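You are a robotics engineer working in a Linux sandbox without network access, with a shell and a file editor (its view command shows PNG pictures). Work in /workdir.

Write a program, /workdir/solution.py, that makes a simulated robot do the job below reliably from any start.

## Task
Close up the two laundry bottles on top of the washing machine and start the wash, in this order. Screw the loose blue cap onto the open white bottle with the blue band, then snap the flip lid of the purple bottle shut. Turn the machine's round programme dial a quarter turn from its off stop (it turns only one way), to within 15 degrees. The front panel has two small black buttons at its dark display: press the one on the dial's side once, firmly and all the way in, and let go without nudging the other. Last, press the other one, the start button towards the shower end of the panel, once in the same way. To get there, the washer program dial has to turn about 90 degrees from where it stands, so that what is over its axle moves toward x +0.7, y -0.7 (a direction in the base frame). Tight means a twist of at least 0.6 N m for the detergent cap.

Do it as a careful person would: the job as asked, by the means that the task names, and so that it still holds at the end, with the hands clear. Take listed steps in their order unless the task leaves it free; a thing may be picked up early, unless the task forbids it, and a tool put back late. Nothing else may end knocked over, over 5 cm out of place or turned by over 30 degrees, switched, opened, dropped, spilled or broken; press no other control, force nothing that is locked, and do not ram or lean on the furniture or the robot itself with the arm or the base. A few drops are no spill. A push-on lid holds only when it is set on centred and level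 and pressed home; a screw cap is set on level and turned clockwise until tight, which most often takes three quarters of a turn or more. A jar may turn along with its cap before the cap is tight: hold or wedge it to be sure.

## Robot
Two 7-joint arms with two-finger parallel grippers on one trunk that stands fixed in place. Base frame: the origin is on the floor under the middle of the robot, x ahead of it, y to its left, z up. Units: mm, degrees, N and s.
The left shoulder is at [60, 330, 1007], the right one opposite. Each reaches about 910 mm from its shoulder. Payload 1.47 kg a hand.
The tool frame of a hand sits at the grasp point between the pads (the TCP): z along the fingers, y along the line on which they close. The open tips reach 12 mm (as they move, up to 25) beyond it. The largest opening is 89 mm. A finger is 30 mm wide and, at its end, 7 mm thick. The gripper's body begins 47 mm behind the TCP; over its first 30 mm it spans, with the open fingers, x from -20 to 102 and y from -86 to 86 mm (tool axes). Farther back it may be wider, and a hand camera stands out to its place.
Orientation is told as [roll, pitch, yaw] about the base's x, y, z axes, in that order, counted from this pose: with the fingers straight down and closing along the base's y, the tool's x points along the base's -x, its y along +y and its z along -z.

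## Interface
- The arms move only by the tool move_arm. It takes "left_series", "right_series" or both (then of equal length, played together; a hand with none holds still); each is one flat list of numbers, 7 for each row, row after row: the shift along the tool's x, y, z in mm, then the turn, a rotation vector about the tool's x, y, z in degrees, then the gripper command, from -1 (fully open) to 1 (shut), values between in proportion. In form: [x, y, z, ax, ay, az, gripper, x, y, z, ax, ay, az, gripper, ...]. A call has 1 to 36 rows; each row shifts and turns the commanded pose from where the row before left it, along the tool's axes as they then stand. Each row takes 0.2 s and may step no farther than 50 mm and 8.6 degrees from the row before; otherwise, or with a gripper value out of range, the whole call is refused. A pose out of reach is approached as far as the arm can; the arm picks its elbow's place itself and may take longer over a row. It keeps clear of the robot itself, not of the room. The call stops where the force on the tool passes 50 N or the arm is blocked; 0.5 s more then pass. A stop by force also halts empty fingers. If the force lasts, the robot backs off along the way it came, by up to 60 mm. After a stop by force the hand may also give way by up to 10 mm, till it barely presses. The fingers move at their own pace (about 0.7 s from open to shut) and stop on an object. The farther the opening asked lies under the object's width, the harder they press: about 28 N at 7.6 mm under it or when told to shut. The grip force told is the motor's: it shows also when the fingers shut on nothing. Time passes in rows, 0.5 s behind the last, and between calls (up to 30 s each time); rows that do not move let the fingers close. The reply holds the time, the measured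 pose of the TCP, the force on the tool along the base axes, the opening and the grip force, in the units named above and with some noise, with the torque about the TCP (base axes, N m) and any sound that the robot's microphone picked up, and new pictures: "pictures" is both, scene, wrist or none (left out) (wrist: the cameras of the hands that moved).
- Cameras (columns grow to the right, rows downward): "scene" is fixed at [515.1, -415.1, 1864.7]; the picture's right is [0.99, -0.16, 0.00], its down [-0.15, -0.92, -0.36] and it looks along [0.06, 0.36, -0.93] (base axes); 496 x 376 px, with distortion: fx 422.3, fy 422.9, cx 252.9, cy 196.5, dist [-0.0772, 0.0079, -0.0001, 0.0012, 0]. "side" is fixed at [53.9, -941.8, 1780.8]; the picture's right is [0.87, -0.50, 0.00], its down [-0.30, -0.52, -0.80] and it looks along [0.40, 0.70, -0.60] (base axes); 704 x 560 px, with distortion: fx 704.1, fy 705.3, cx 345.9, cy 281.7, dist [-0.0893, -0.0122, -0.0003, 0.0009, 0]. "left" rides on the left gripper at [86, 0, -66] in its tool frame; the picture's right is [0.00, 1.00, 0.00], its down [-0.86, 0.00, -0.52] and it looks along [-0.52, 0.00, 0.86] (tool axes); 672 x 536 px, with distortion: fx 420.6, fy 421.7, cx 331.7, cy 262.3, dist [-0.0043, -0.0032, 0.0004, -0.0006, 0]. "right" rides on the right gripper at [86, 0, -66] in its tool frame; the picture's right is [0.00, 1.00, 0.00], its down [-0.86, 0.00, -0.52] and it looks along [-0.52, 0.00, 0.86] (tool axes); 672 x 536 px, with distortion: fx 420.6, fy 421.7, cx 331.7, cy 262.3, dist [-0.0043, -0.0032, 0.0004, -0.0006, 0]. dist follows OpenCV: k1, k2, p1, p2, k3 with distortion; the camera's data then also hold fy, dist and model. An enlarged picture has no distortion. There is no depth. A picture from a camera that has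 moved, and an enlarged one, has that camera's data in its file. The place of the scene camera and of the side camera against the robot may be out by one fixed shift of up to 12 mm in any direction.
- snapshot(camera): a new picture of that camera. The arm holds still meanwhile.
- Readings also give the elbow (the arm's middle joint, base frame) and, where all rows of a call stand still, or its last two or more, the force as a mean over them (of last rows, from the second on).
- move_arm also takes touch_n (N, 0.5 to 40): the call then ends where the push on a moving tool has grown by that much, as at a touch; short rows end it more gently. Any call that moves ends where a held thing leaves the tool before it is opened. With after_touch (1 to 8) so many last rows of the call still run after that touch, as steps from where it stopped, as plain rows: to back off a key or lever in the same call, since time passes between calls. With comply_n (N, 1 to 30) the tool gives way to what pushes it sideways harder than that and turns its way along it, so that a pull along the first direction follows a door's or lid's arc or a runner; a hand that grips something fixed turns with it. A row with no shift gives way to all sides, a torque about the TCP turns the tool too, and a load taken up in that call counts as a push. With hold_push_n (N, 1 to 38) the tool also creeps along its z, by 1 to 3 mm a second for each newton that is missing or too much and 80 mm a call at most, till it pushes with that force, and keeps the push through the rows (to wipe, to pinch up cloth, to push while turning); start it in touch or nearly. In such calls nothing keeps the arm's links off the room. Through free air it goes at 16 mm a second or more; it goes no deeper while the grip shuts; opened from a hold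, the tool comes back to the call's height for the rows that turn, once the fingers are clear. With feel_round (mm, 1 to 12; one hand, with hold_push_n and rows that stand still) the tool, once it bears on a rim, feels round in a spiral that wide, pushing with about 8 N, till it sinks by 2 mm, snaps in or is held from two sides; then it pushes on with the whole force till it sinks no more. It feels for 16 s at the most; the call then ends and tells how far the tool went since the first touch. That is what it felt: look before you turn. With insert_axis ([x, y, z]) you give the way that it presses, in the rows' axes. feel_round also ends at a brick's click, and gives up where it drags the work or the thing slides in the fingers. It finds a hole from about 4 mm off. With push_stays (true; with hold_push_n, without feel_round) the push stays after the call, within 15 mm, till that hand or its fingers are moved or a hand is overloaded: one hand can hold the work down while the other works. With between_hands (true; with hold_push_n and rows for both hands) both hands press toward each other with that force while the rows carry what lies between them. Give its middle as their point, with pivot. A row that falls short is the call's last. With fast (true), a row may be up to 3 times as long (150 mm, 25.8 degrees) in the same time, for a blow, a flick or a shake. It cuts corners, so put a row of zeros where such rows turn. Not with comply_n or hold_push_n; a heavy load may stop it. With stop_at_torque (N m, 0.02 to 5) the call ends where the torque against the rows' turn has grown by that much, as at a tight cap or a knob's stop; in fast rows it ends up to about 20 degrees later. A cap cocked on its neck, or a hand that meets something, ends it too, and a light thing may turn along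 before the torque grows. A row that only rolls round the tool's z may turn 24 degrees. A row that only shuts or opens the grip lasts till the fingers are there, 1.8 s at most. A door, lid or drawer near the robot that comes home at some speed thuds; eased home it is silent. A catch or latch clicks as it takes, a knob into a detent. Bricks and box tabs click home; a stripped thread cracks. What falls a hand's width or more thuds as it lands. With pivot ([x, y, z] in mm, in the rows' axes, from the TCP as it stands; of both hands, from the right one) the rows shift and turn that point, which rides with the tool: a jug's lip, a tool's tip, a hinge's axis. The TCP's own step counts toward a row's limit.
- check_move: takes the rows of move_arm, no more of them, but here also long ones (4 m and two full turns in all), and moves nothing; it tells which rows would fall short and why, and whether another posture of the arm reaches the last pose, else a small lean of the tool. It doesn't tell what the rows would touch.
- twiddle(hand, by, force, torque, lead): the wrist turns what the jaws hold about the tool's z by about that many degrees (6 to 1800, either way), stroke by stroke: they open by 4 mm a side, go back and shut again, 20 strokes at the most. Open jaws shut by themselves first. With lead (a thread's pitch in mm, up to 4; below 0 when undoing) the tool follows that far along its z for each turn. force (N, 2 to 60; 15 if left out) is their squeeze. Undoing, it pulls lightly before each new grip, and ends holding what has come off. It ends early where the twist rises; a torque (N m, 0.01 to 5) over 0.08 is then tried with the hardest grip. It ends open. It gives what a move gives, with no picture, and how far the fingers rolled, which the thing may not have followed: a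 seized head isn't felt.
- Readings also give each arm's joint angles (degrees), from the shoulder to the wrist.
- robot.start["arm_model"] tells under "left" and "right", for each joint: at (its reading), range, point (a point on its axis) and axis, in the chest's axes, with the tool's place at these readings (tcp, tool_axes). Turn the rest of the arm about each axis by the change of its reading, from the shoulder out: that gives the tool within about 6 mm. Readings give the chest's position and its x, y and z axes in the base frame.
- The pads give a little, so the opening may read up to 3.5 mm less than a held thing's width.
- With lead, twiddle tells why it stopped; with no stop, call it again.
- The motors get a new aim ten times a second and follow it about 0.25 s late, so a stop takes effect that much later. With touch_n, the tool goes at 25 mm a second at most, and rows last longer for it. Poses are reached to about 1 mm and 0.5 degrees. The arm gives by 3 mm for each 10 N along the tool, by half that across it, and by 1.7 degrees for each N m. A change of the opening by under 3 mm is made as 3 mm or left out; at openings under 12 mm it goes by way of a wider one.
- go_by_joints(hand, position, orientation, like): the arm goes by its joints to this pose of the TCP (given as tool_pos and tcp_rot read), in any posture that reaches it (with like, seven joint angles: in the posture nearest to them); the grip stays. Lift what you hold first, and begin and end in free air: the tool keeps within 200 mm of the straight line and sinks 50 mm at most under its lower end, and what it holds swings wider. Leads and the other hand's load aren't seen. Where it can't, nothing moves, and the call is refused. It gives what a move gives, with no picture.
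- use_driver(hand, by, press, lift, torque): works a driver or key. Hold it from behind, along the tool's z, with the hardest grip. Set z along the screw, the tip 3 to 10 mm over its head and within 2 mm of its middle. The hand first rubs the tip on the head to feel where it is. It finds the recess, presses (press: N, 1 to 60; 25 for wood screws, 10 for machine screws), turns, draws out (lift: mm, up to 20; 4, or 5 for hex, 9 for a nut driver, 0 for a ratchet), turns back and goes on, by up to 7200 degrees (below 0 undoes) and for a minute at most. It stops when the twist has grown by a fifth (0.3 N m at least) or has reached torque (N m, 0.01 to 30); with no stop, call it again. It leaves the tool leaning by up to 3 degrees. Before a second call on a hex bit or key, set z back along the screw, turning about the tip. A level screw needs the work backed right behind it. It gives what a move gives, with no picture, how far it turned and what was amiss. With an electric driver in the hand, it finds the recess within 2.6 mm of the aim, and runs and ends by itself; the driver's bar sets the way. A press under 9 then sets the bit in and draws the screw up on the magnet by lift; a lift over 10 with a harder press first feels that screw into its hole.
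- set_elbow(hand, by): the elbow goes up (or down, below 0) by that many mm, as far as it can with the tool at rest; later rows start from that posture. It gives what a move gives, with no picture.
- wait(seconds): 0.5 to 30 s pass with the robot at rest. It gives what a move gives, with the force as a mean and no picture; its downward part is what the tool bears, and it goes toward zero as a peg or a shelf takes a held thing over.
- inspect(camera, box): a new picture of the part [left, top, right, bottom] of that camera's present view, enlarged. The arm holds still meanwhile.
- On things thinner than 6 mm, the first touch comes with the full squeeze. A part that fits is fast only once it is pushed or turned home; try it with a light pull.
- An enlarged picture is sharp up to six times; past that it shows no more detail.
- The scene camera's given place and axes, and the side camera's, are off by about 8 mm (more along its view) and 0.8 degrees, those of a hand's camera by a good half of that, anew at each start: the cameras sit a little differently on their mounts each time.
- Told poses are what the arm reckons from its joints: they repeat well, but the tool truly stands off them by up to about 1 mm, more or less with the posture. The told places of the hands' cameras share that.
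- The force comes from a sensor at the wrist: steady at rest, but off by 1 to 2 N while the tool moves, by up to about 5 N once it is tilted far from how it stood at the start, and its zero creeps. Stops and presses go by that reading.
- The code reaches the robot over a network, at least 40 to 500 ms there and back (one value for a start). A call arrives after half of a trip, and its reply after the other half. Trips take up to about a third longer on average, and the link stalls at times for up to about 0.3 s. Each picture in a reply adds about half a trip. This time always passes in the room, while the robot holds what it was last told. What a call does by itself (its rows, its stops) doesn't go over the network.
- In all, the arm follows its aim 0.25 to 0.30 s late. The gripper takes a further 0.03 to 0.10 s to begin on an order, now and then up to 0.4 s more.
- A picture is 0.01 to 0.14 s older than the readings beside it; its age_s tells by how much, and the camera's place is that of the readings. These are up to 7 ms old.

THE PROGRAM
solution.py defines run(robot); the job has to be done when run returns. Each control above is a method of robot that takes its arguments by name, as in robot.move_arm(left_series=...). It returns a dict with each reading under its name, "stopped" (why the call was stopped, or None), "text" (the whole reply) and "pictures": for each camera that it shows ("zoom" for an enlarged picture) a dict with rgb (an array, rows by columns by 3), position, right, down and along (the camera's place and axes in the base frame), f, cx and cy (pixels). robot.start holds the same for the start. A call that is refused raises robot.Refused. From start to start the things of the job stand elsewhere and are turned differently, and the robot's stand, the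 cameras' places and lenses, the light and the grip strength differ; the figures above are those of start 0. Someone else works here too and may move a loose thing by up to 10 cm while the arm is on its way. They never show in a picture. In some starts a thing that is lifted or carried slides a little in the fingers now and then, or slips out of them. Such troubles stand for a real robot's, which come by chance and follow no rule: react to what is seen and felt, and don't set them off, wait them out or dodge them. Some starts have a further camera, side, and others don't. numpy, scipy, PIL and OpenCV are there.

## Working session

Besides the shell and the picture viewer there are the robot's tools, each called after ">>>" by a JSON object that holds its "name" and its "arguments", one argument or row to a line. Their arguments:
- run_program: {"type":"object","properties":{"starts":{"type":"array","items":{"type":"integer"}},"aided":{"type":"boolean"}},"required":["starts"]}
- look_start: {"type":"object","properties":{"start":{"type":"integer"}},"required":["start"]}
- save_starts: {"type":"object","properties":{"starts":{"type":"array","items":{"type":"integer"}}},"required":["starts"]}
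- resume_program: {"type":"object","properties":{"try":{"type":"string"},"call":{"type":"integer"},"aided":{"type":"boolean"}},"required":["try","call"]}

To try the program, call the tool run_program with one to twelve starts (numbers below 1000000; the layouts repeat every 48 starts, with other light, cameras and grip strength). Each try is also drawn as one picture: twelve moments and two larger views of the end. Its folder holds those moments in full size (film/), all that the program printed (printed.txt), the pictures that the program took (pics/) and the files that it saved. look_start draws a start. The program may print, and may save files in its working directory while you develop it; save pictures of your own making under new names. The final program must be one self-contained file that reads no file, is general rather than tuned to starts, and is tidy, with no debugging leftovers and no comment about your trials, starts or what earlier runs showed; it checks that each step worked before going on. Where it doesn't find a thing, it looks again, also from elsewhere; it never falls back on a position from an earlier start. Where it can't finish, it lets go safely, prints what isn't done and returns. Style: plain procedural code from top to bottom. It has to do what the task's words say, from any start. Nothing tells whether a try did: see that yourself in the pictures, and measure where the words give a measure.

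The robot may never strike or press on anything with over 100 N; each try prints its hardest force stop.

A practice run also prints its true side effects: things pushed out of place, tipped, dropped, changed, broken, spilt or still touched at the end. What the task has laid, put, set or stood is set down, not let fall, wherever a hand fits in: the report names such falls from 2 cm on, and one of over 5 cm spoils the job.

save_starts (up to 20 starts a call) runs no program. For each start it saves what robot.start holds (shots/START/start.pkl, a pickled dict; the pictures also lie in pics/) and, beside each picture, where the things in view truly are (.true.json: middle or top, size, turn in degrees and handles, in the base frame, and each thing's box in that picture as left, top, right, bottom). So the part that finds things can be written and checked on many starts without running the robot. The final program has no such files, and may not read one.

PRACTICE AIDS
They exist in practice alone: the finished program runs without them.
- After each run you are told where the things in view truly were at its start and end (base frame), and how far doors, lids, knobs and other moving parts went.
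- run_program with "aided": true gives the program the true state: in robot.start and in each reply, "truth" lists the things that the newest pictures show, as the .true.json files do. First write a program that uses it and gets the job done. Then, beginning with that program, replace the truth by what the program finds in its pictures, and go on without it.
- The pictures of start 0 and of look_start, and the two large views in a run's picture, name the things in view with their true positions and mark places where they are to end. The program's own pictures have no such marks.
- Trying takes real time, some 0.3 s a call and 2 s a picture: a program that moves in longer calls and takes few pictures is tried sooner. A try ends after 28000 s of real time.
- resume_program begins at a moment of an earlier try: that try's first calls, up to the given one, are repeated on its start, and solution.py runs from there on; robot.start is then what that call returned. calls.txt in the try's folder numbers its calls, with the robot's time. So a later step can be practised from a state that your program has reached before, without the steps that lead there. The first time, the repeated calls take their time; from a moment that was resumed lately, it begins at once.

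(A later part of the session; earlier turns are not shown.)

>>> {"name": "run_program", "arguments": {
  "starts": [735052,754301,773550,792802,812051,831300,850549,869798,889047,908297,927546,946795]
}}

```text
start 735052: the program ran to its end; ended at 309 s after 169 calls; force stops 0; side effects: none; picture: runs/037_start735052/film.png
truly, at the start (base frame, mm): detergent bottle middle [743.0, 132.0, 945.0], turned 107.0 degrees; wool wash flip lid middle [808.0, -27.0, 1098.0], turned to 120.0 degrees (shut 0.0, open 150.0); washer program dial middle [589.0, -114.0, 783.0], turned to 0.0 degrees (shut 0.0, open 310.0); washer temperature button middle [696.0, -198.0, 758.0], slid to -0.0 (shut 0.0, open 3.0); washer start button middle [776.0, -278.0, 758.0], slid to -0.0 (shut 0.0, open 3.0); half flush button middle [438.0, 886.0, 1014.0], slid to -0.0 (shut 0.0, open 6.0)
truly, at the end (base frame, mm): detergent bottle middle [744.0, 132.0, 945.0], turned 106.0 degrees; wool wash flip lid middle [785.0, -50.0, 1087.0], turned to -0.0 degrees (shut 0.0, open 150.0); washer program dial middle [589.0, -114.0, 783.0], turned to 89.9 degrees (shut 0.0, open 310.0); washer temperature button middle [696.0, -198.0, 758.0], slid to -0.0 (shut 0.0, open 3.0); washer start button middle [776.0, -278.0, 758.0], slid to -0.0 (shut 0.0, open 3.0); wool wash middle [785.0, -50.0, 967.0], turned -45.0 degrees; washer door middle [598.0, -106.0, 495.0], turned to 0.0 degrees (shut 0.0, open 125.0); scent bead jar middle [936.0, -54.0, 917.0], turned -135.0 degrees
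truly, parts that move: wool wash flip lid turns from 0 (shut) to 150 (open) degrees: 120 at the start, -0 to 120 on the way, -0 at the end; washer program dial turns from 0 (shut) to 310 (open) degrees: 0 at the start, 0 to 89.9 on the way, 89.9 at the end; washer temperature button slides from 0 (shut) to 3 (open) mm: -0 at the start, -0 to 2.8 on the way, -0 at the end; washer start button slides from 0 (shut) to 3 (open) mm: -0 at the start, -0 to 2.9 on the way, -0 at the end; half flush button slides from 0 (shut) to 6 (open) mm: -0 at the start, -0 to -0 on the way, -0 at the end; detergent drawer slides from 0 (shut) to 170 (open) mm: 0 at the start, 0 to 0 on the way, 0 at the end; left tall cabinet door turns from 0 (shut) to 105 (open) degrees: 0 at the start, 0 to 0 on the way, 0 at the end; washer door turns from 0 (shut) to 125 (open) degrees: 0 at the start, 0 to 0 on the way, 0 at the end
All done.

start 754301: the program ran to its end; ended at 368 s after 210 calls; force stops 0; side effects: none; picture: runs/037_start754301/film.png
truly, at the start (base frame, mm): detergent bottle middle [753.0, 84.0, 945.0], turned -113.0 degrees; wool wash flip lid middle [808.0, -27.0, 1098.0], turned to 120.0 degrees (shut 0.0, open 150.0); washer program dial middle [589.0, -113.0, 783.0], turned to 0.0 degrees (shut 0.0, open 310.0); washer temperature button middle [696.0, -198.0, 758.0], slid to -0.0 (shut 0.0, open 3.0); washer start button middle [776.0, -278.0, 758.0], slid to -0.0 (shut 0.0, open 3.0)
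truly, at the end (base frame, mm): detergent bottle middle [753.0, 83.0, 945.0], turned -118.0 degrees; wool wash flip lid middle [785.0, -50.0, 1087.0], turned to -0.0 degrees (shut 0.0, open 150.0); washer program dial middle [589.0, -113.0, 783.0], turned to 89.9 degrees (shut 0.0, open 310.0); washer temperature button middle [696.0, -198.0, 758.0], slid to -0.0 (shut 0.0, open 3.0); washer start button middle [776.0, -278.0, 758.0], slid to -0.0 (shut 0.0, open 3.0); detergent cap middle [753.0, 83.0, 1032.0], turned -158.0 degrees; wool wash middle [785.0, -49.0, 967.0], turned -45.0 degrees; toilet roll middle [827.0, 276.0, 1027.0], turned -41.0 degrees; toilet roll middle [914.0, 199.0, 1027.0], turned 53.0 degrees; toilet roll middle [821.0, 282.0, 1172.0], turned -72.0 degrees; toilet roll middle [925.0, 188.0, 1172.0], turned -25.0 degrees; jar lid middle [936.0, -54.0, 991.0], turned -135.0 degrees; toilet roll middle [909.0, 197.0, 929.0], turned 6.0 degrees; toilet roll middle [831.0, 282.0, 929.0], turned -88.0 degrees; toilet roll middle [992.0, 113.0, 1027.0], turned 147.0 degrees; scent bead jar middle [936.0, -54.0, 917.0], turned -135.0 degrees
truly, parts that move: wool wash flip lid turns from 0 (shut) to 150 (open) degrees: 120 at the start, -0 to 120 on the way, -0 at the end; washer program dial turns from 0 (shut) to 310 (open) degrees: 0 at the start, 0 to 89.9 on the way, 89.9 at the end; washer temperature button slides from 0 (shut) to 3 (open) mm: -0 at the start, -0 to 2.9 on the way, -0 at the end; washer start button slides from 0 (shut) to 3 (open) mm: -0 at the start, -0 to 3 on the way, -0 at the end; left tall cabinet door turns from 0 (shut) to 105 (open) degrees: 0 at the start, 0 to 0 on the way, 0 at the end; detergent drawer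 slides from 0 (shut) to 170 (open) mm: 0 at the start, 0 to 0 on the way, 0 at the end; washer door turns from 0 (shut) to 125 (open) degrees: 0 at the start, 0 to 0 on the way, 0 at the end
All done.

start 773550: the program ran to its end; ended at 382 s after 199 calls; force stops 0; side effects: none; picture: runs/037_start773550/film.png
truly, at the start (base frame, mm): detergent bottle middle [590.0, 220.0, 945.0], turned -14.0 degrees; wool wash flip lid middle [772.0, -62.0, 1098.0], turned to 120.0 degrees (shut 0.0, open 150.0); washer program dial middle [554.0, -149.0, 783.0], turned to 0.0 degrees (shut 0.0, open 310.0); washer temperature button middle [660.0, -233.0, 758.0], slid to -0.0 (shut 0.0, open 3.0); washer start button middle [740.0, -313.0, 758.0], slid to -0.0 (shut 0.0, open 3.0)
truly, at the end (base frame, mm): detergent bottle middle [592.0, 218.0, 945.0], turned -14.0 degrees; wool wash flip lid middle [749.0, -85.0, 1087.0], turned to -0.0 degrees (shut 0.0, open 150.0); washer program dial middle [554.0, -149.0, 783.0], turned to 89.3 degrees (shut 0.0, open 310.0); washer temperature button middle [660.0, -233.0, 758.0], slid to -0.0 (shut 0.0, open 3.0); washer start button middle [740.0, -313.0, 758.0], slid to -0.0 (shut 0.0, open 3.0); wool wash middle [750.0, -85.0, 966.0], turned -45.0 degrees; washer door middle [563.0, -141.0, 495.0], turned to 0.0 degrees (shut 0.0, open 125.0); detergent cap middle [592.0, 218.0, 1032.0], turned -99.0 degrees; scent bead jar middle [901.0, -89.0, 917.0], turned -135.0 degrees
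truly, parts that move: wool wash flip lid turns from 0 (shut) to 150 (open) degrees: 120 at the start, -0 to 120 on the way, -0 at the end; washer program dial turns from 0 (shut) to 310 (open) degrees: 0 at the start, 0 to 89.3 on the way, 89.3 at the end; washer temperature button slides from 0 (shut) to 3 (open) mm: -0 at the start, -0 to 2.9 on the way, -0 at the end; washer start button slides from 0 (shut) to 3 (open) mm: -0 at the start, -0 to 2.9 on the way, -0 at the end; detergent drawer slides from 0 (shut) to 170 (open) mm: 0 at the start, 0 to 0 on the way, 0 at the end; shower door turns from 0 (shut) to 88 (open) degrees: 0 at the start, 0 to 0 on the way, 0 at the end; washer door turns from 0 (shut) to 125 (open) degrees: 0 at the start, 0 to 0 on the way, 0 at the end
All done.

start 792802: the program ran to its end; ended at 245 s after 125 calls; force stops 0; side effects: none; picture: runs/037_start792802/film.png
truly, at the start (base frame, mm): detergent bottle middle [474.0, 36.0, 945.0], turned 78.0 degrees; wool wash flip lid middle [808.0, -97.0, 1098.0], turned to 120.0 degrees (shut 0.0, open 150.0); washer program dial middle [589.0, -184.0, 783.0], turned to 0.0 degrees (shut 0.0, open 310.0); washer temperature button middle [696.0, -269.0, 758.0], slid to -0.0 (shut 0.0, open 3.0); washer start button middle [776.0, -349.0, 758.0], slid to -0.0 (shut 0.0, open 3.0); toilet roll middle [821.0, 211.0, 1172.0], turned -72.0 degrees; detergent cap middle [636.0, -71.0, 861.0], turned -135.0 degrees; toilet roll middle [827.0, 205.0, 1027.0], turned -41.0 degrees
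truly, at the end (base frame, mm): detergent bottle middle [479.0, 39.0, 945.0], turned 76.0 degrees; wool wash flip lid middle [785.0, -121.0, 1087.0], turned to -0.0 degrees (shut 0.0, open 150.0); washer program dial middle [589.0, -184.0, 783.0], turned to 90.8 degrees (shut 0.0, open 310.0); washer temperature button middle [696.0, -269.0, 758.0], slid to -0.0 (shut 0.0, open 3.0); washer start button middle [776.0, -349.0, 758.0], slid to -0.0 (shut 0.0, open 3.0); wool wash middle [785.0, -120.0, 967.0], turned -45.0 degrees; detergent cap middle [479.0, 39.0, 1032.0], turned -148.0 degrees; toilet roll middle [925.0, 117.0, 1172.0], turned -25.0 degrees; toilet roll middle [821.0, 211.0, 1172.0], turned -72.0 degrees; jar lid middle [936.0, -124.0, 991.0], turned -135.0 degrees; toilet roll middle [914.0, 128.0, 1027.0], turned 53.0 degrees; toilet roll middle [827.0, 205.0, 1027.0], turned -41.0 degrees; toilet roll middle [992.0, 42.0, 1027.0], turned 147.0 degrees; scent bead jar middle [936.0, -124.0, 917.0], turned -135.0 degrees; washer door middle [598.0, -177.0, 495.0], turned to 0.0 degrees (shut 0.0, open 125.0); wool wash middle [929.0, 192.0, 1406.0], turned -47.0 degrees
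truly, parts that move: wool wash flip lid turns from 0 (shut) to 150 (open) degrees: 120 at the start, -0 to 120 on the way, -0 at the end; washer program dial turns from 0 (shut) to 310 (open) degrees: 0 at the start, 0 to 90.8 on the way, 90.8 at the end; washer temperature button slides from 0 (shut) to 3 (open) mm: -0 at the start, -0 to 2.8 on the way, -0 at the end; washer start button slides from 0 (shut) to 3 (open) mm: -0 at the start, -0 to 2.8 on the way, -0 at the end; detergent drawer slides from 0 (shut) to 170 (open) mm: 0 at the start, 0 to 0 on the way, 0 at the end; washer door turns from 0 (shut) to 125 (open) degrees: 0 at the start, 0 to 0 on the way, 0 at the end
All done.

start 812051: the program ran to its end; ended at 234 s after 124 calls; force stops 0; side effects: none; picture: runs/037_start812051/film.png
truly, at the start (base frame, mm): detergent bottle middle [468.0, 139.0, 945.0], turned 43.0 degrees; wool wash flip lid middle [737.0, -97.0, 1098.0], turned to 120.0 degrees (shut 0.0, open 150.0); washer program dial middle [519.0, -184.0, 783.0], turned to 0.0 degrees (shut 0.0, open 310.0); washer temperature button middle [625.0, -269.0, 758.0], slid to -0.0 (shut 0.0, open 3.0); washer start button middle [705.0, -348.0, 758.0], slid to -0.0 (shut 0.0, open 3.0)
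truly, at the end (base frame, mm): detergent bottle middle [469.0, 139.0, 945.0], turned 41.0 degrees; wool wash flip lid middle [714.0, -120.0, 1087.0], turned to -0.0 degrees (shut 0.0, open 150.0); washer program dial middle [519.0, -184.0, 783.0], turned to 90.0 degrees (shut 0.0, open 310.0); washer temperature button middle [625.0, -269.0, 758.0], slid to -0.0 (shut 0.0, open 3.0); washer start button middle [705.0, -348.0, 758.0], slid to -0.0 (shut 0.0, open 3.0); wool wash middle [714.0, -120.0, 967.0], turned -45.0 degrees; toilet roll middle [854.0, 117.0, 1172.0], turned -25.0 degrees; jar lid middle [866.0, -124.0, 991.0], turned -135.0 degrees; toilet roll middle [750.0, 212.0, 1172.0], turned -72.0 degrees; detergent cap middle [469.0, 139.0, 1032.0], turned -107.0 degrees; toilet roll middle [844.0, 128.0, 1027.0], turned 53.0 degrees; toilet roll middle [921.0, 42.0, 1027.0], turned 147.0 degrees; toilet roll middle [757.0, 205.0, 1027.0], turned -41.0 degrees; scent bead jar middle [866.0, -124.0, 917.0], turned -135.0 degrees; toilet roll middle [839.0, 126.0, 929.0], turned 6.0 degrees; washer door middle [527.0, -177.0, 495.0], turned to 0.0 degrees (shut 0.0, open 125.0)
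truly, parts that move: wool wash flip lid turns from 0 (shut) to 150 (open) degrees: 120 at the start, -0 to 120 on the way, -0 at the end; washer program dial turns from 0 (shut) to 310 (open) degrees: 0 at the start, 0 to 90 on the way, 90 at the end; washer temperature button slides from 0 (shut) to 3 (open) mm: -0 at the start, -0 to 2.8 on the way, -0 at the end; washer start button slides from 0 (shut) to 3 (open) mm: -0 at the start, -0 to 2.9 on the way, -0 at the end; detergent drawer slides from 0 (shut) to 170 (open) mm: 0 at the start, 0 to 0 on the way, 0 at the end; washer door turns from 0 (shut) to 125 (open) degrees: 0 at the start, 0 to 0 on the way, 0 at the end
All done.

start 831300: the program ran to its end; ended at 313 s after 175 calls; force stops 0; side effects: none; picture: runs/037_start831300/film.png
truly, at the start (base frame, mm): detergent bottle middle [683.0, 126.0, 945.0], turned -44.0 degrees; wool wash flip lid middle [772.0, -62.0, 1098.0], turned to 120.0 degrees (shut 0.0, open 150.0); washer program dial middle [554.0, -149.0, 783.0], turned to 0.0 degrees (shut 0.0, open 310.0); washer temperature button middle [660.0, -233.0, 758.0], slid to -0.0 (shut 0.0, open 3.0); washer start button middle [740.0, -313.0, 758.0], slid to -0.0 (shut 0.0, open 3.0)
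truly, at the end (base frame, mm): detergent bottle middle [681.0, 125.0, 945.0], turned -44.0 degrees; wool wash flip lid middle [749.0, -85.0, 1087.0], turned to -0.0 degrees (shut 0.0, open 150.0); washer program dial middle [554.0, -149.0, 783.0], turned to 89.8 degrees (shut 0.0, open 310.0); washer temperature button middle [660.0, -233.0, 758.0], slid to -0.0 (shut 0.0, open 3.0); washer start button middle [740.0, -313.0, 758.0], slid to -0.0 (shut 0.0, open 3.0); wool wash middle [750.0, -85.0, 967.0], turned -45.0 degrees; washer door middle [563.0, -141.0, 495.0], turned to 0.0 degrees (shut 0.0, open 125.0); scent bead jar middle [901.0, -89.0, 917.0], turned -135.0 degrees
truly, parts that move: wool wash flip lid turns from 0 (shut) to 150 (open) degrees: 120 at the start, -0 to 120 on the way, -0 at the end; washer program dial turns from 0 (shut) to 310 (open) degrees: 0 at the start, 0 to 89.8 on the way, 89.8 at the end; washer temperature button slides from 0 (shut) to 3 (open) mm: -0 at the start, -0 to 2.8 on the way, -0 at the end; washer start button slides from 0 (shut) to 3 (open) mm: -0 at the start, -0 to 3 on the way, -0 at the end; detergent drawer slides from 0 (shut) to 170 (open) mm: 0 at the start, 0 to 0 on the way, 0 at the end; washer door turns from 0 (shut) to 125 (open) degrees: 0 at the start, 0 to 0 on the way, 0 at the end; left tall cabinet door turns from 0 (shut) to 105 (open) degrees: 0 at the start, 0 to 0 on the way, 0 at the end
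All done.

start 850549: the program ran to its end; ended at 383 s after 173 calls; force stops 0; side effects: none; picture: runs/037_start850549/film.png
truly, at the start (base frame, mm): detergent bottle middle [630.0, 4.0, 945.0], turned -70.0 degrees; wool wash flip lid middle [772.0, -133.0, 1098.0], turned to 120.0 degrees (shut 0.0, open 150.0); washer program dial middle [554.0, -220.0, 783.0], turned to 0.0 degrees (shut 0.0, open 310.0); washer temperature button middle [660.0, -304.0, 758.0], slid to -0.0 (shut 0.0, open 3.0); washer start button middle [740.0, -384.0, 758.0], slid to -0.0 (shut 0.0, open 3.0); toilet roll middle [786.0, 176.0, 1172.0], turned -72.0 degrees; toilet roll middle [792.0, 170.0, 1027.0], turned -41.0 degrees; detergent cap middle [601.0, -106.0, 861.0], turned -135.0 degrees; toilet roll middle [889.0, 82.0, 1172.0], turned -25.0 degrees; wool wash middle [750.0, -155.0, 966.0], turned -45.0 degrees; left tall cabinet door middle [703.0, 149.0, 1586.0], turned to 0.0 degrees (shut 0.0, open 105.0); toilet roll middle [703.0, 263.0, 929.0], turned -135.0 degrees
truly, at the end (base frame, mm): detergent bottle middle [630.0, 3.0, 945.0], turned -73.0 degrees; wool wash flip lid middle [749.0, -156.0, 1087.0], turned to -0.0 degrees (shut 0.0, open 150.0); washer program dial middle [554.0, -220.0, 783.0], turned to 90.5 degrees (shut 0.0, open 310.0); washer temperature button middle [660.0, -304.0, 758.0], slid to -0.0 (shut 0.0, open 3.0); washer start button middle [740.0, -384.0, 758.0], slid to -0.0 (shut 0.0, open 3.0); wool wash middle [750.0, -155.0, 967.0], turned -45.0 degrees; washer door middle [563.0, -212.0, 495.0], turned to 0.0 degrees (shut 0.0, open 125.0); scent bead jar middle [901.0, -160.0, 917.0],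 turned -135.0 degrees
truly, parts that move: wool wash flip lid turns from 0 (shut) to 150 (open) degrees: 120 at the start, -0 to 120 on the way, -0 at the end; washer program dial turns from 0 (shut) to 310 (open) degrees: 0 at the start, 0 to 90.5 on the way, 90.5 at the end; washer temperature button slides from 0 (shut) to 3 (open) mm: -0 at the start, -0 to 2.9 on the way, -0 at the end; washer start button slides from 0 (shut) to 3 (open) mm: -0 at the start, -0 to 3 on the way, -0 at the end; left tall cabinet door turns from 0 (shut) to 105 (open) degrees: 0 at the start, 0 to 0 on the way, 0 at the end; detergent drawer slides from 0 (shut) to 170 (open) mm: 0 at the start, 0 to 0 on the way, 0 at the end; washer door turns from 0 (shut) to 125 (open) degrees: 0 at the start, 0 to 0 on the way, 0 at the end
All done.

start 869798: the program ran to its end; ended at 260 s after 116 calls; force stops 0; side effects: none; picture: runs/037_start869798/film.png
truly, at the start (base frame, mm): detergent bottle middle [427.0, 76.0, 945.0], turned -65.0 degrees; wool wash flip lid middle [737.0, -97.0, 1098.0], turned to 120.0 degrees (shut 0.0, open 150.0); washer program dial middle [519.0, -184.0, 783.0], turned to 0.0 degrees (shut 0.0, open 310.0); washer temperature button middle [625.0, -269.0, 758.0], slid to -0.0 (shut 0.0, open 3.0); washer start button middle [705.0, -348.0, 758.0], slid to -0.0 (shut 0.0, open 3.0); toilet roll middle [750.0, 212.0, 1172.0], turned -72.0 degrees; detergent cap middle [566.0, -71.0, 861.0], turned -135.0 degrees; wool wash middle [714.0, -120.0, 966.0], turned -45.0 degrees; toilet roll middle [757.0, 205.0, 1027.0], turned -41.0 degrees; toilet roll middle [854.0, 117.0, 1172.0], turned -25.0 degrees; left tall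 cabinet door middle [667.0, 184.0, 1586.0], turned to 0.0 degrees (shut 0.0, open 105.0); toilet roll middle [844.0, 128.0, 1027.0], turned 53.0 degrees
truly, at the end (base frame, mm): detergent bottle middle [428.0, 74.0, 945.0], turned -69.0 degrees; wool wash flip lid middle [714.0, -120.0, 1087.0], turned to -0.0 degrees (shut 0.0, open 150.0); washer program dial middle [519.0, -184.0, 783.0], turned to 89.9 degrees (shut 0.0, open 310.0); washer temperature button middle [625.0, -269.0, 758.0], slid to -0.0 (shut 0.0, open 3.0); washer start button middle [705.0, -348.0, 758.0], slid to -0.0 (shut 0.0, open 3.0); wool wash middle [714.0, -120.0, 967.0], turned -45.0 degrees; toilet roll middle [854.0, 117.0, 1172.0], turned -25.0 degrees; jar lid middle [866.0, -124.0, 991.0], turned -135.0 degrees; detergent cap middle [428.0, 74.0, 1032.0], turned -123.0 degrees; toilet roll middle [750.0, 212.0, 1172.0], turned -72.0 degrees; toilet roll middle [844.0, 128.0, 1027.0], turned 53.0 degrees; toilet roll middle [921.0, 42.0, 1027.0], turned 147.0 degrees; toilet roll middle [757.0, 205.0, 1027.0], turned -41.0 degrees; scent bead jar middle [866.0, -124.0, 917.0], turned -135.0 degrees; toilet roll middle [839.0, 126.0, 929.0], turned 6.0 degrees; washer door middle [527.0, -177.0, 495.0], turned to 0.0 degrees (shut 0.0, open 125.0)
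truly, parts that move: wool wash flip lid turns from 0 (shut) to 150 (open) degrees: 120 at the start, -0 to 120 on the way, -0 at the end; washer program dial turns from 0 (shut) to 310 (open) degrees: 0 at the start, 0 to 89.9 on the way, 89.9 at the end; washer temperature button slides from 0 (shut) to 3 (open) mm: -0 at the start, -0 to 2.8 on the way, -0 at the end; washer start button slides from 0 (shut) to 3 (open) mm: -0 at the start, -0 to 3 on the way, -0 at the end; left tall cabinet door turns from 0 (shut) to 105 (open) degrees: 0 at the start, 0 to 0 on the way, 0 at the end; detergent drawer slides from 0 (shut) to 170 (open) mm: 0 at the start, 0 to 0 on the way, 0 at the end; washer door turns from 0 (shut) to 125 (open) degrees: 0 at the start, 0 to 0 on the way, 0 at the end
All done.

start 889047: the program ran to its end; ended at 268 s after 126 calls; force stops 0; side effects: none; picture: runs/037_start889047/film.png
truly, at the start (base frame, mm): detergent bottle middle [441.0, 84.0, 945.0], turned 113.0 degrees; wool wash flip lid middle [737.0, -97.0, 1098.0], turned to 120.0 degrees (shut 0.0, open 150.0); washer program dial middle [519.0, -184.0, 783.0], turned to 0.0 degrees (shut 0.0, open 310.0); washer temperature button middle [625.0, -269.0, 758.0], slid to -0.0 (shut 0.0, open 3.0); washer start button middle [705.0, -348.0, 758.0], slid to -0.0 (shut 0.0, open 3.0); toilet roll middle [750.0, 212.0, 1172.0], turned -72.0 degrees; detergent cap middle [566.0, -71.0, 861.0], turned -135.0 degrees; wool wash middle [714.0, -120.0, 966.0], turned -45.0 degrees; toilet roll middle [757.0, 205.0, 1027.0], turned -41.0 degrees; toilet roll middle [854.0, 117.0, 1172.0], turned -25.0 degrees; left tall cabinet door middle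 [667.0, 184.0, 1586.0], turned to 0.0 degrees (shut 0.0, open 105.0); toilet roll middle [844.0, 128.0, 1027.0], turned 53.0 degrees
truly, at the end (base frame, mm): detergent bottle middle [441.0, 85.0, 945.0], turned 107.0 degrees; wool wash flip lid middle [714.0, -120.0, 1087.0], turned to -0.0 degrees (shut 0.0, open 150.0); washer program dial middle [519.0, -184.0, 783.0], turned to 90.0 degrees (shut 0.0, open 310.0); washer temperature button middle [625.0, -269.0, 758.0], slid to -0.0 (shut 0.0, open 3.0); washer start button middle [705.0, -348.0, 758.0], slid to -0.0 (shut 0.0, open 3.0); wool wash middle [714.0, -120.0, 967.0], turned -45.0 degrees; toilet roll middle [854.0, 117.0, 1172.0], turned -25.0 degrees; jar lid middle [866.0, -124.0, 991.0], turned -135.0 degrees; detergent cap middle [441.0, 85.0, 1032.0], turned -126.0 degrees; toilet roll middle [750.0, 212.0, 1172.0], turned -72.0 degrees; toilet roll middle [844.0, 128.0, 1027.0], turned 53.0 degrees; toilet roll middle [921.0, 42.0, 1027.0], turned 147.0 degrees; toilet roll middle [757.0, 205.0, 1027.0], turned -41.0 degrees; scent bead jar middle [866.0, -124.0, 917.0], turned -135.0 degrees; washer door middle [527.0, -177.0, 495.0], turned to 0.0 degrees (shut 0.0, open 125.0); toilet roll middle [839.0, 126.0, 929.0], turned 6.0 degrees
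truly, parts that move: wool wash flip lid turns from 0 (shut) to 150 (open) degrees: 120 at the start, -0 to 120 on the way, -0 at the end; washer program dial turns from 0 (shut) to 310 (open) degrees: 0 at the start, 0 to 90.1 on the way, 90 at the end; washer temperature button slides from 0 (shut) to 3 (open) mm: -0 at the start, -0 to 2.9 on the way, -0 at the end; washer start button slides from 0 (shut) to 3 (open) mm: -0 at the start, -0 to 3 on the way, -0 at the end; left tall cabinet door turns from 0 (shut) to 105 (open) degrees: 0 at the start, 0 to 0 on the way, 0 at the end; detergent drawer slides from 0 (shut) to 170 (open) mm: 0 at the start, 0 to 0 on the way, 0 at the end; washer door turns from 0 (shut) to 125 (open) degrees: 0 at the start, 0 to 0 on the way, 0 at the end
All done.

start 908297: the program ran to its end; ended at 311 s after 165 calls; force stops 0; side effects: none; picture: runs/037_start908297/film.png
truly, at the start (base frame, mm): detergent bottle middle [641.0, 262.0, 945.0], turned 149.0 degrees; wool wash flip lid middle [808.0, -27.0, 1098.0], turned to 120.0 degrees (shut 0.0, open 150.0); washer program dial middle [589.0, -114.0, 783.0], turned to 0.0 degrees (shut 0.0, open 310.0); washer temperature button middle [696.0, -198.0, 758.0], slid to -0.0 (shut 0.0, open 3.0); washer start button middle [776.0, -278.0, 758.0], slid to -0.0 (shut 0.0, open 3.0)
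truly, at the end (base frame, mm): detergent bottle middle [631.0, 251.0, 945.0], turned 149.0 degrees; wool wash flip lid middle [785.0, -50.0, 1087.0], turned to -0.0 degrees (shut 0.0, open 150.0); washer program dial middle [589.0, -114.0, 783.0], turned to 89.9 degrees (shut 0.0, open 310.0); washer temperature button middle [696.0, -198.0, 758.0], slid to -0.0 (shut 0.0, open 3.0); washer start button middle [776.0, -278.0, 758.0], slid to -0.0 (shut 0.0, open 3.0); detergent cap middle [631.0, 251.0, 1032.0], turned -113.0 degrees; toilet roll middle [827.0, 276.0, 1027.0], turned -41.0 degrees; toilet roll middle [821.0, 282.0, 1172.0], turned -72.0 degrees; toilet roll middle [738.0, 369.0, 929.0], turned -135.0 degrees; toilet roll middle [831.0, 282.0, 929.0], turned -88.0 degrees; toilet roll middle [914.0, 199.0, 1027.0], turned 53.0 degrees; detergent drawer middle [514.0, 111.0, 764.0], slid to 0.0 (shut 0.0, open 170.0); wool wash middle [785.0, -50.0, 967.0], turned -45.0 degrees; toilet roll middle [925.0, 188.0, 1172.0], turned -25.0 degrees; toilet roll middle [909.0, 196.0, 929.0], turned 6.0 degrees; washer door middle [598.0, -106.0, 495.0], turned to 0.0 degrees (shut 0.0, open 125.0)
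truly, parts that move: wool wash flip lid turns from 0 (shut) to 150 (open) degrees: 120 at the start, -0 to 120 on the way, -0 at the end; washer program dial turns from 0 (shut) to 310 (open) degrees: 0 at the start, 0 to 89.9 on the way, 89.9 at the end; washer temperature button slides from 0 (shut) to 3 (open) mm: -0 at the start, -0 to 2.9 on the way, -0 at the end; washer start button slides from 0 (shut) to 3 (open) mm: -0 at the start, -0 to 2.9 on the way, -0 at the end; detergent drawer slides from 0 (shut) to 170 (open) mm: 0 at the start, 0 to 0 on the way, 0 at the end; washer door turns from 0 (shut) to 125 (open) degrees: 0 at the start, 0 to 0 on the way, 0 at the end
All done.

start 927546: the program ran to its end; ended at 232 s after 126 calls; force stops 0; side effects: none; picture: runs/037_start927546/film.png
truly, at the start (base frame, mm): detergent bottle middle [535.0, 70.0, 945.0], turned 108.0 degrees; wool wash flip lid middle [772.0, -62.0, 1098.0], turned to 120.0 degrees (shut 0.0, open 150.0); washer program dial middle [554.0, -149.0, 783.0], turned to 0.0 degrees (shut 0.0, open 310.0); washer temperature button middle [660.0, -233.0, 758.0], slid to -0.0 (shut 0.0, open 3.0); washer start button middle [740.0, -313.0, 758.0], slid to -0.0 (shut 0.0, open 3.0)
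truly, at the end (base frame, mm): detergent bottle middle [536.0, 71.0, 945.0], turned 106.0 degrees; wool wash flip lid middle [749.0, -85.0, 1087.0], turned to -0.0 degrees (shut 0.0, open 150.0); washer program dial middle [554.0, -149.0, 783.0], turned to 89.7 degrees (shut 0.0, open 310.0); washer temperature button middle [660.0, -233.0, 758.0], slid to -0.0 (shut 0.0, open 3.0); washer start button middle [740.0, -313.0, 758.0], slid to -0.0 (shut 0.0, open 3.0); detergent cap middle [536.0, 71.0, 1032.0], turned -106.0 degrees; wool wash middle [750.0, -85.0, 966.0], turned -45.0 degrees; toilet roll middle [889.0, 153.0, 1172.0], turned -25.0 degrees; jar lid middle [901.0, -89.0, 991.0], turned -135.0 degrees; toilet roll middle [786.0, 247.0, 1172.0], turned -72.0 degrees; toilet roll middle [879.0, 163.0, 1027.0], turned 53.0 degrees; toilet roll middle [957.0, 77.0, 1027.0], turned 147.0 degrees; toilet roll middle [792.0, 241.0, 1027.0], turned -41.0 degrees; scent bead jar middle [901.0, -89.0, 917.0], turned -135.0 degrees; toilet roll middle [874.0, 161.0, 929.0], turned 6.0 degrees; washer door middle [563.0, -141.0, 495.0], turned to 0.0 degrees (shut 0.0, open 125.0)
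truly, parts that move: wool wash flip lid turns from 0 (shut) to 150 (open) degrees: 120 at the start, -0 to 120 on the way, -0 at the end; washer program dial turns from 0 (shut) to 310 (open) degrees: 0 at the start, 0 to 89.7 on the way, 89.7 at the end; washer temperature button slides from 0 (shut) to 3 (open) mm: -0 at the start, -0 to 2.9 on the way, -0 at the end; washer start button slides from 0 (shut) to 3 (open) mm: -0 at the start, -0 to 2.9 on the way, -0 at the end; detergent drawer slides from 0 (shut) to 170 (open) mm: 0 at the start, 0 to 0 on the way, 0 at the end; washer door turns from 0 (shut) to 125 (open) degrees: 0 at the start, 0 to 0 on the way, 0 at the end
All done.

start 946795: the program ran to its end; ended at 355 s after 162 calls; force stops 0; side effects: none; picture: runs/037_start946795/film.png
truly, at the start (base frame, mm): detergent bottle middle [611.0, 100.0, 945.0], turned -114.0 degrees; wool wash flip lid middle [737.0, -97.0, 1098.0], turned to 120.0 degrees (shut 0.0, open 150.0); washer program dial middle [519.0, -184.0, 783.0], turned to 0.0 degrees (shut 0.0, open 310.0); washer temperature button middle [625.0, -269.0, 758.0], slid to -0.0 (shut 0.0, open 3.0); washer start button middle [705.0, -349.0, 758.0], slid to -0.0 (shut 0.0, open 3.0); toilet roll middle [750.0, 211.0, 1172.0], turned -72.0 degrees; toilet roll middle [757.0, 205.0, 1027.0], turned -41.0 degrees; detergent cap middle [566.0, -71.0, 861.0], turned -135.0 degrees; toilet roll middle [854.0, 117.0, 1172.0], turned -25.0 degrees; wool wash middle [714.0, -120.0, 966.0], turned -45.0 degrees; left tall cabinet door middle [668.0, 184.0, 1586.0], turned to 0.0 degrees (shut 0.0, open 105.0); toilet roll middle [844.0, 128.0, 1027.0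], turned 53.0 degrees; toilet roll middle [668.0, 298.0, 929.0], turned -135.0 degrees
truly, at the end (base frame, mm): detergent bottle middle [611.0, 99.0, 945.0], turned -118.0 degrees; wool wash flip lid middle [714.0, -121.0, 1087.0], turned to -0.0 degrees (shut 0.0, open 150.0); washer program dial middle [519.0, -184.0, 783.0], turned to 89.7 degrees (shut 0.0, open 310.0); washer temperature button middle [625.0, -269.0, 758.0], slid to -0.0 (shut 0.0, open 3.0); washer start button middle [705.0, -349.0, 758.0], slid to -0.0 (shut 0.0, open 3.0); wool wash middle [714.0, -120.0, 967.0], turned -45.0 degrees; washer door middle [527.0, -177.0, 495.0], turned to 0.0 degrees (shut 0.0, open 125.0); scent bead jar middle [866.0, -124.0, 917.0], turned -135.0 degrees
truly, parts that move: wool wash flip lid turns from 0 (shut) to 150 (open) degrees: 120 at the start, -0 to 120 on the way, -0 at the end; washer program dial turns from 0 (shut) to 310 (open) degrees: 0 at the start, 0 to 89.7 on the way, 89.7 at the end; washer temperature button slides from 0 (shut) to 3 (open) mm: -0 at the start, -0 to 2.9 on the way, -0 at the end; washer start button slides from 0 (shut) to 3 (open) mm: -0 at the start, -0 to 2.9 on the way, -0 at the end; left tall cabinet door turns from 0 (shut) to 105 (open) degrees: 0 at the start, 0 to 0 on the way, 0 at the end; detergent drawer slides from 0 (shut) to 170 (open) mm: 0 at the start, 0 to 0 on the way, 0 at the end; washer door turns from 0 (shut) to 125 (open) degrees: 0 at the start, 0 to 0 on the way, 0 at the end
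All done.
```

View /workdir/runs/036_start312252/film.png

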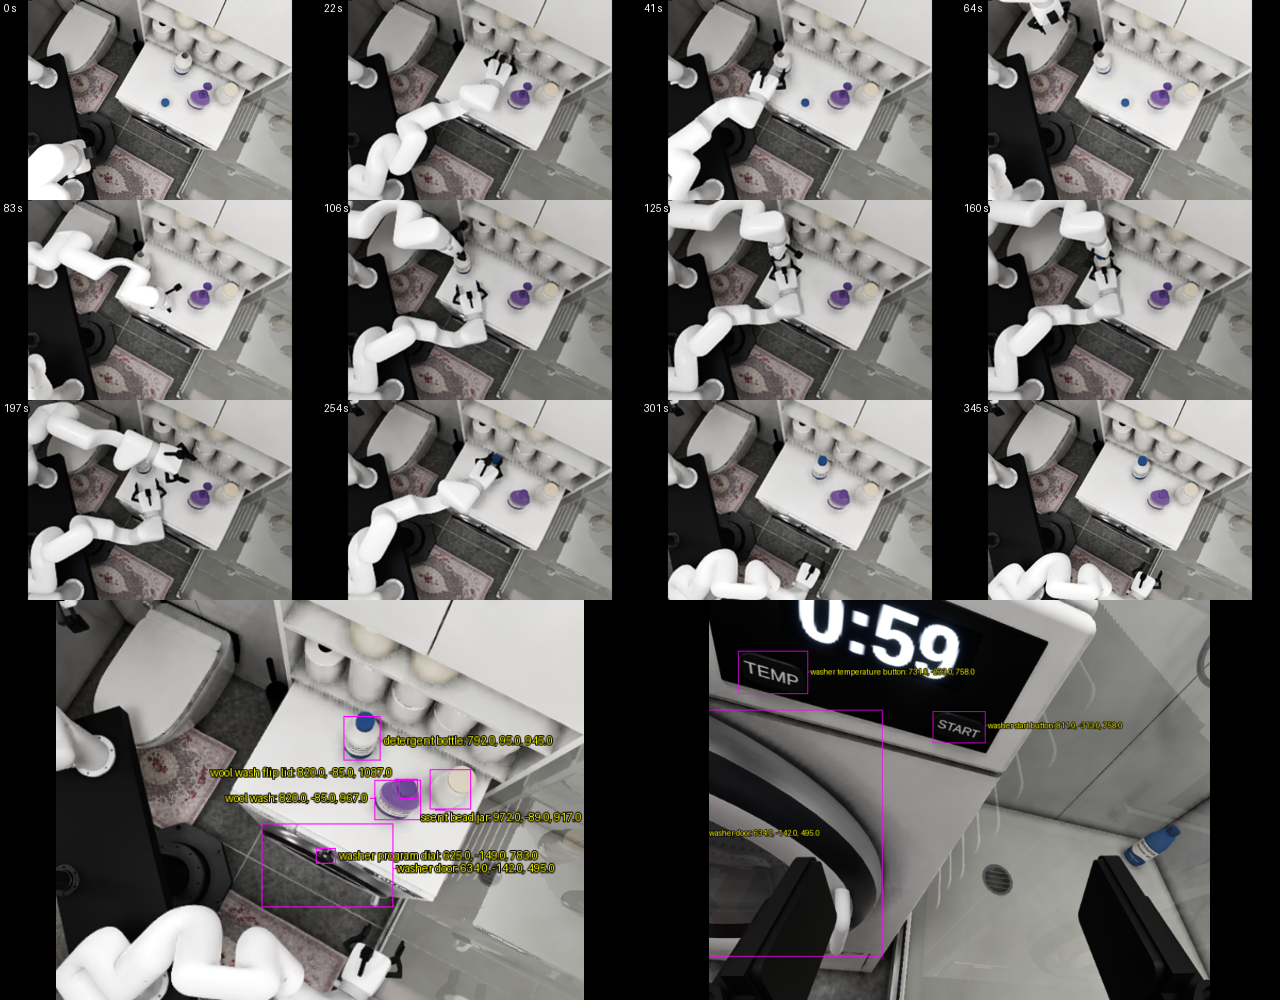

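```bash
cd /workdir && md5sum solution.py final_candidate.py && ls runs | tail -30 && python3 - <<'E'
from PIL import Image, ImageDraw
names=['036_start259403','036_start523652','036_start576503','037_start735052','037_start831300','037_start850549','037_start946795']
for n in names:
    im=Image.open(f'runs/{n}/film.png'); print(n, im.size)
E
ls runs/036_start259403 runs/036_start259403/film; ls runs/036_start259403/pics | tail -40
```

```text
0454c7d01e859b5f2f716ca42c528f4d  solution.py
0454c7d01e859b5f2f716ca42c528f4d  final_candidate.py
033_start18626
033_start18679
033_start18767
033_start18778
034_start18568
035_start18568
036_start100849
036_start153700
036_start206553
036_start259403
036_start312252
036_start365102
036_start417952
036_start470801
036_start523652
036_start576503
036_start629352
036_start682202
037_start735052
037_start754301
037_start773550
037_start792802
037_start812051
037_start831300
037_start850549
037_start869798
037_start889047
037_start908297
037_start927546
037_start946795
036_start259403 (1280, 1000)
036_start523652 (1280, 1000)
036_start576503 (1280, 1000)
037_start735052 (1280, 1000)
037_start831300 (1280, 1000)
037_start850549 (1280, 1000)
037_start946795 (1280, 1000)
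runs/036_start259403:
calls.txt
film
film.png
pics
printed.txt
solution.py

runs/036_start259403/film:
00_0s.png
01_20s.png
02_39s.png
03_57s.png
04_74s.png
05_95s.png
06_110s.png
07_131s.png
08_162s.png
09_193s.png
10_228s.png
11_265s.png
048_right.json
048_right.png
051_right.json
051_right.png
057_left.json
057_left.png
059_left.json
059_left.png
088_left.json
088_left.png
096_left.json
096_left.png
098_left.json
098_left.png
108_left.json
108_left.png
120_right.json
120_right.png
127_right.json
127_right.png
130_right.json
130_right.png
139_right.json
139_right.png
141_right.json
141_right.png
143_right.json
143_right.png
145_right.json
145_right.png
156_right.json
156_right.png
161_right.json
161_right.png
163_right.json
163_right.png
165_right.json
165_right.png
176_right.json
176_right.png
```

```bash
cd /workdir && python3 - <<'E'
from PIL import Image, ImageDraw
names=['036_start259403','036_start523652','036_start576503','037_start735052','037_start831300','037_start850549','037_start946795']
for k,grp in enumerate([names[:4],names[4:]]):
    M=Image.new('RGB',(1280,420*len(grp)),'white')
    d=ImageDraw.Draw(M)
    for i,n in enumerate(grp):
        im=Image.open(f'runs/{n}/film.png').convert('RGB').crop((0,600,1280,1000))
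        M.paste(im,(0,420*i+20)); d.text((5,420*i+4),n,fill='red')
    M.save(f'/tmp/endcheck{k}.png')
E
for n in 036_start259403 036_start523652 036_start576503 037_start735052 037_start831300 037_start850549 037_start946795; do echo "== $n"; cat runs/$n/printed.txt; done
```

```text
== 036_start259403
All done.
== 036_start523652
All done.
== 036_start576503
All done.
== 037_start735052
All done.
== 037_start831300
All done.
== 037_start850549
All done.
== 037_start946795
All done.
```

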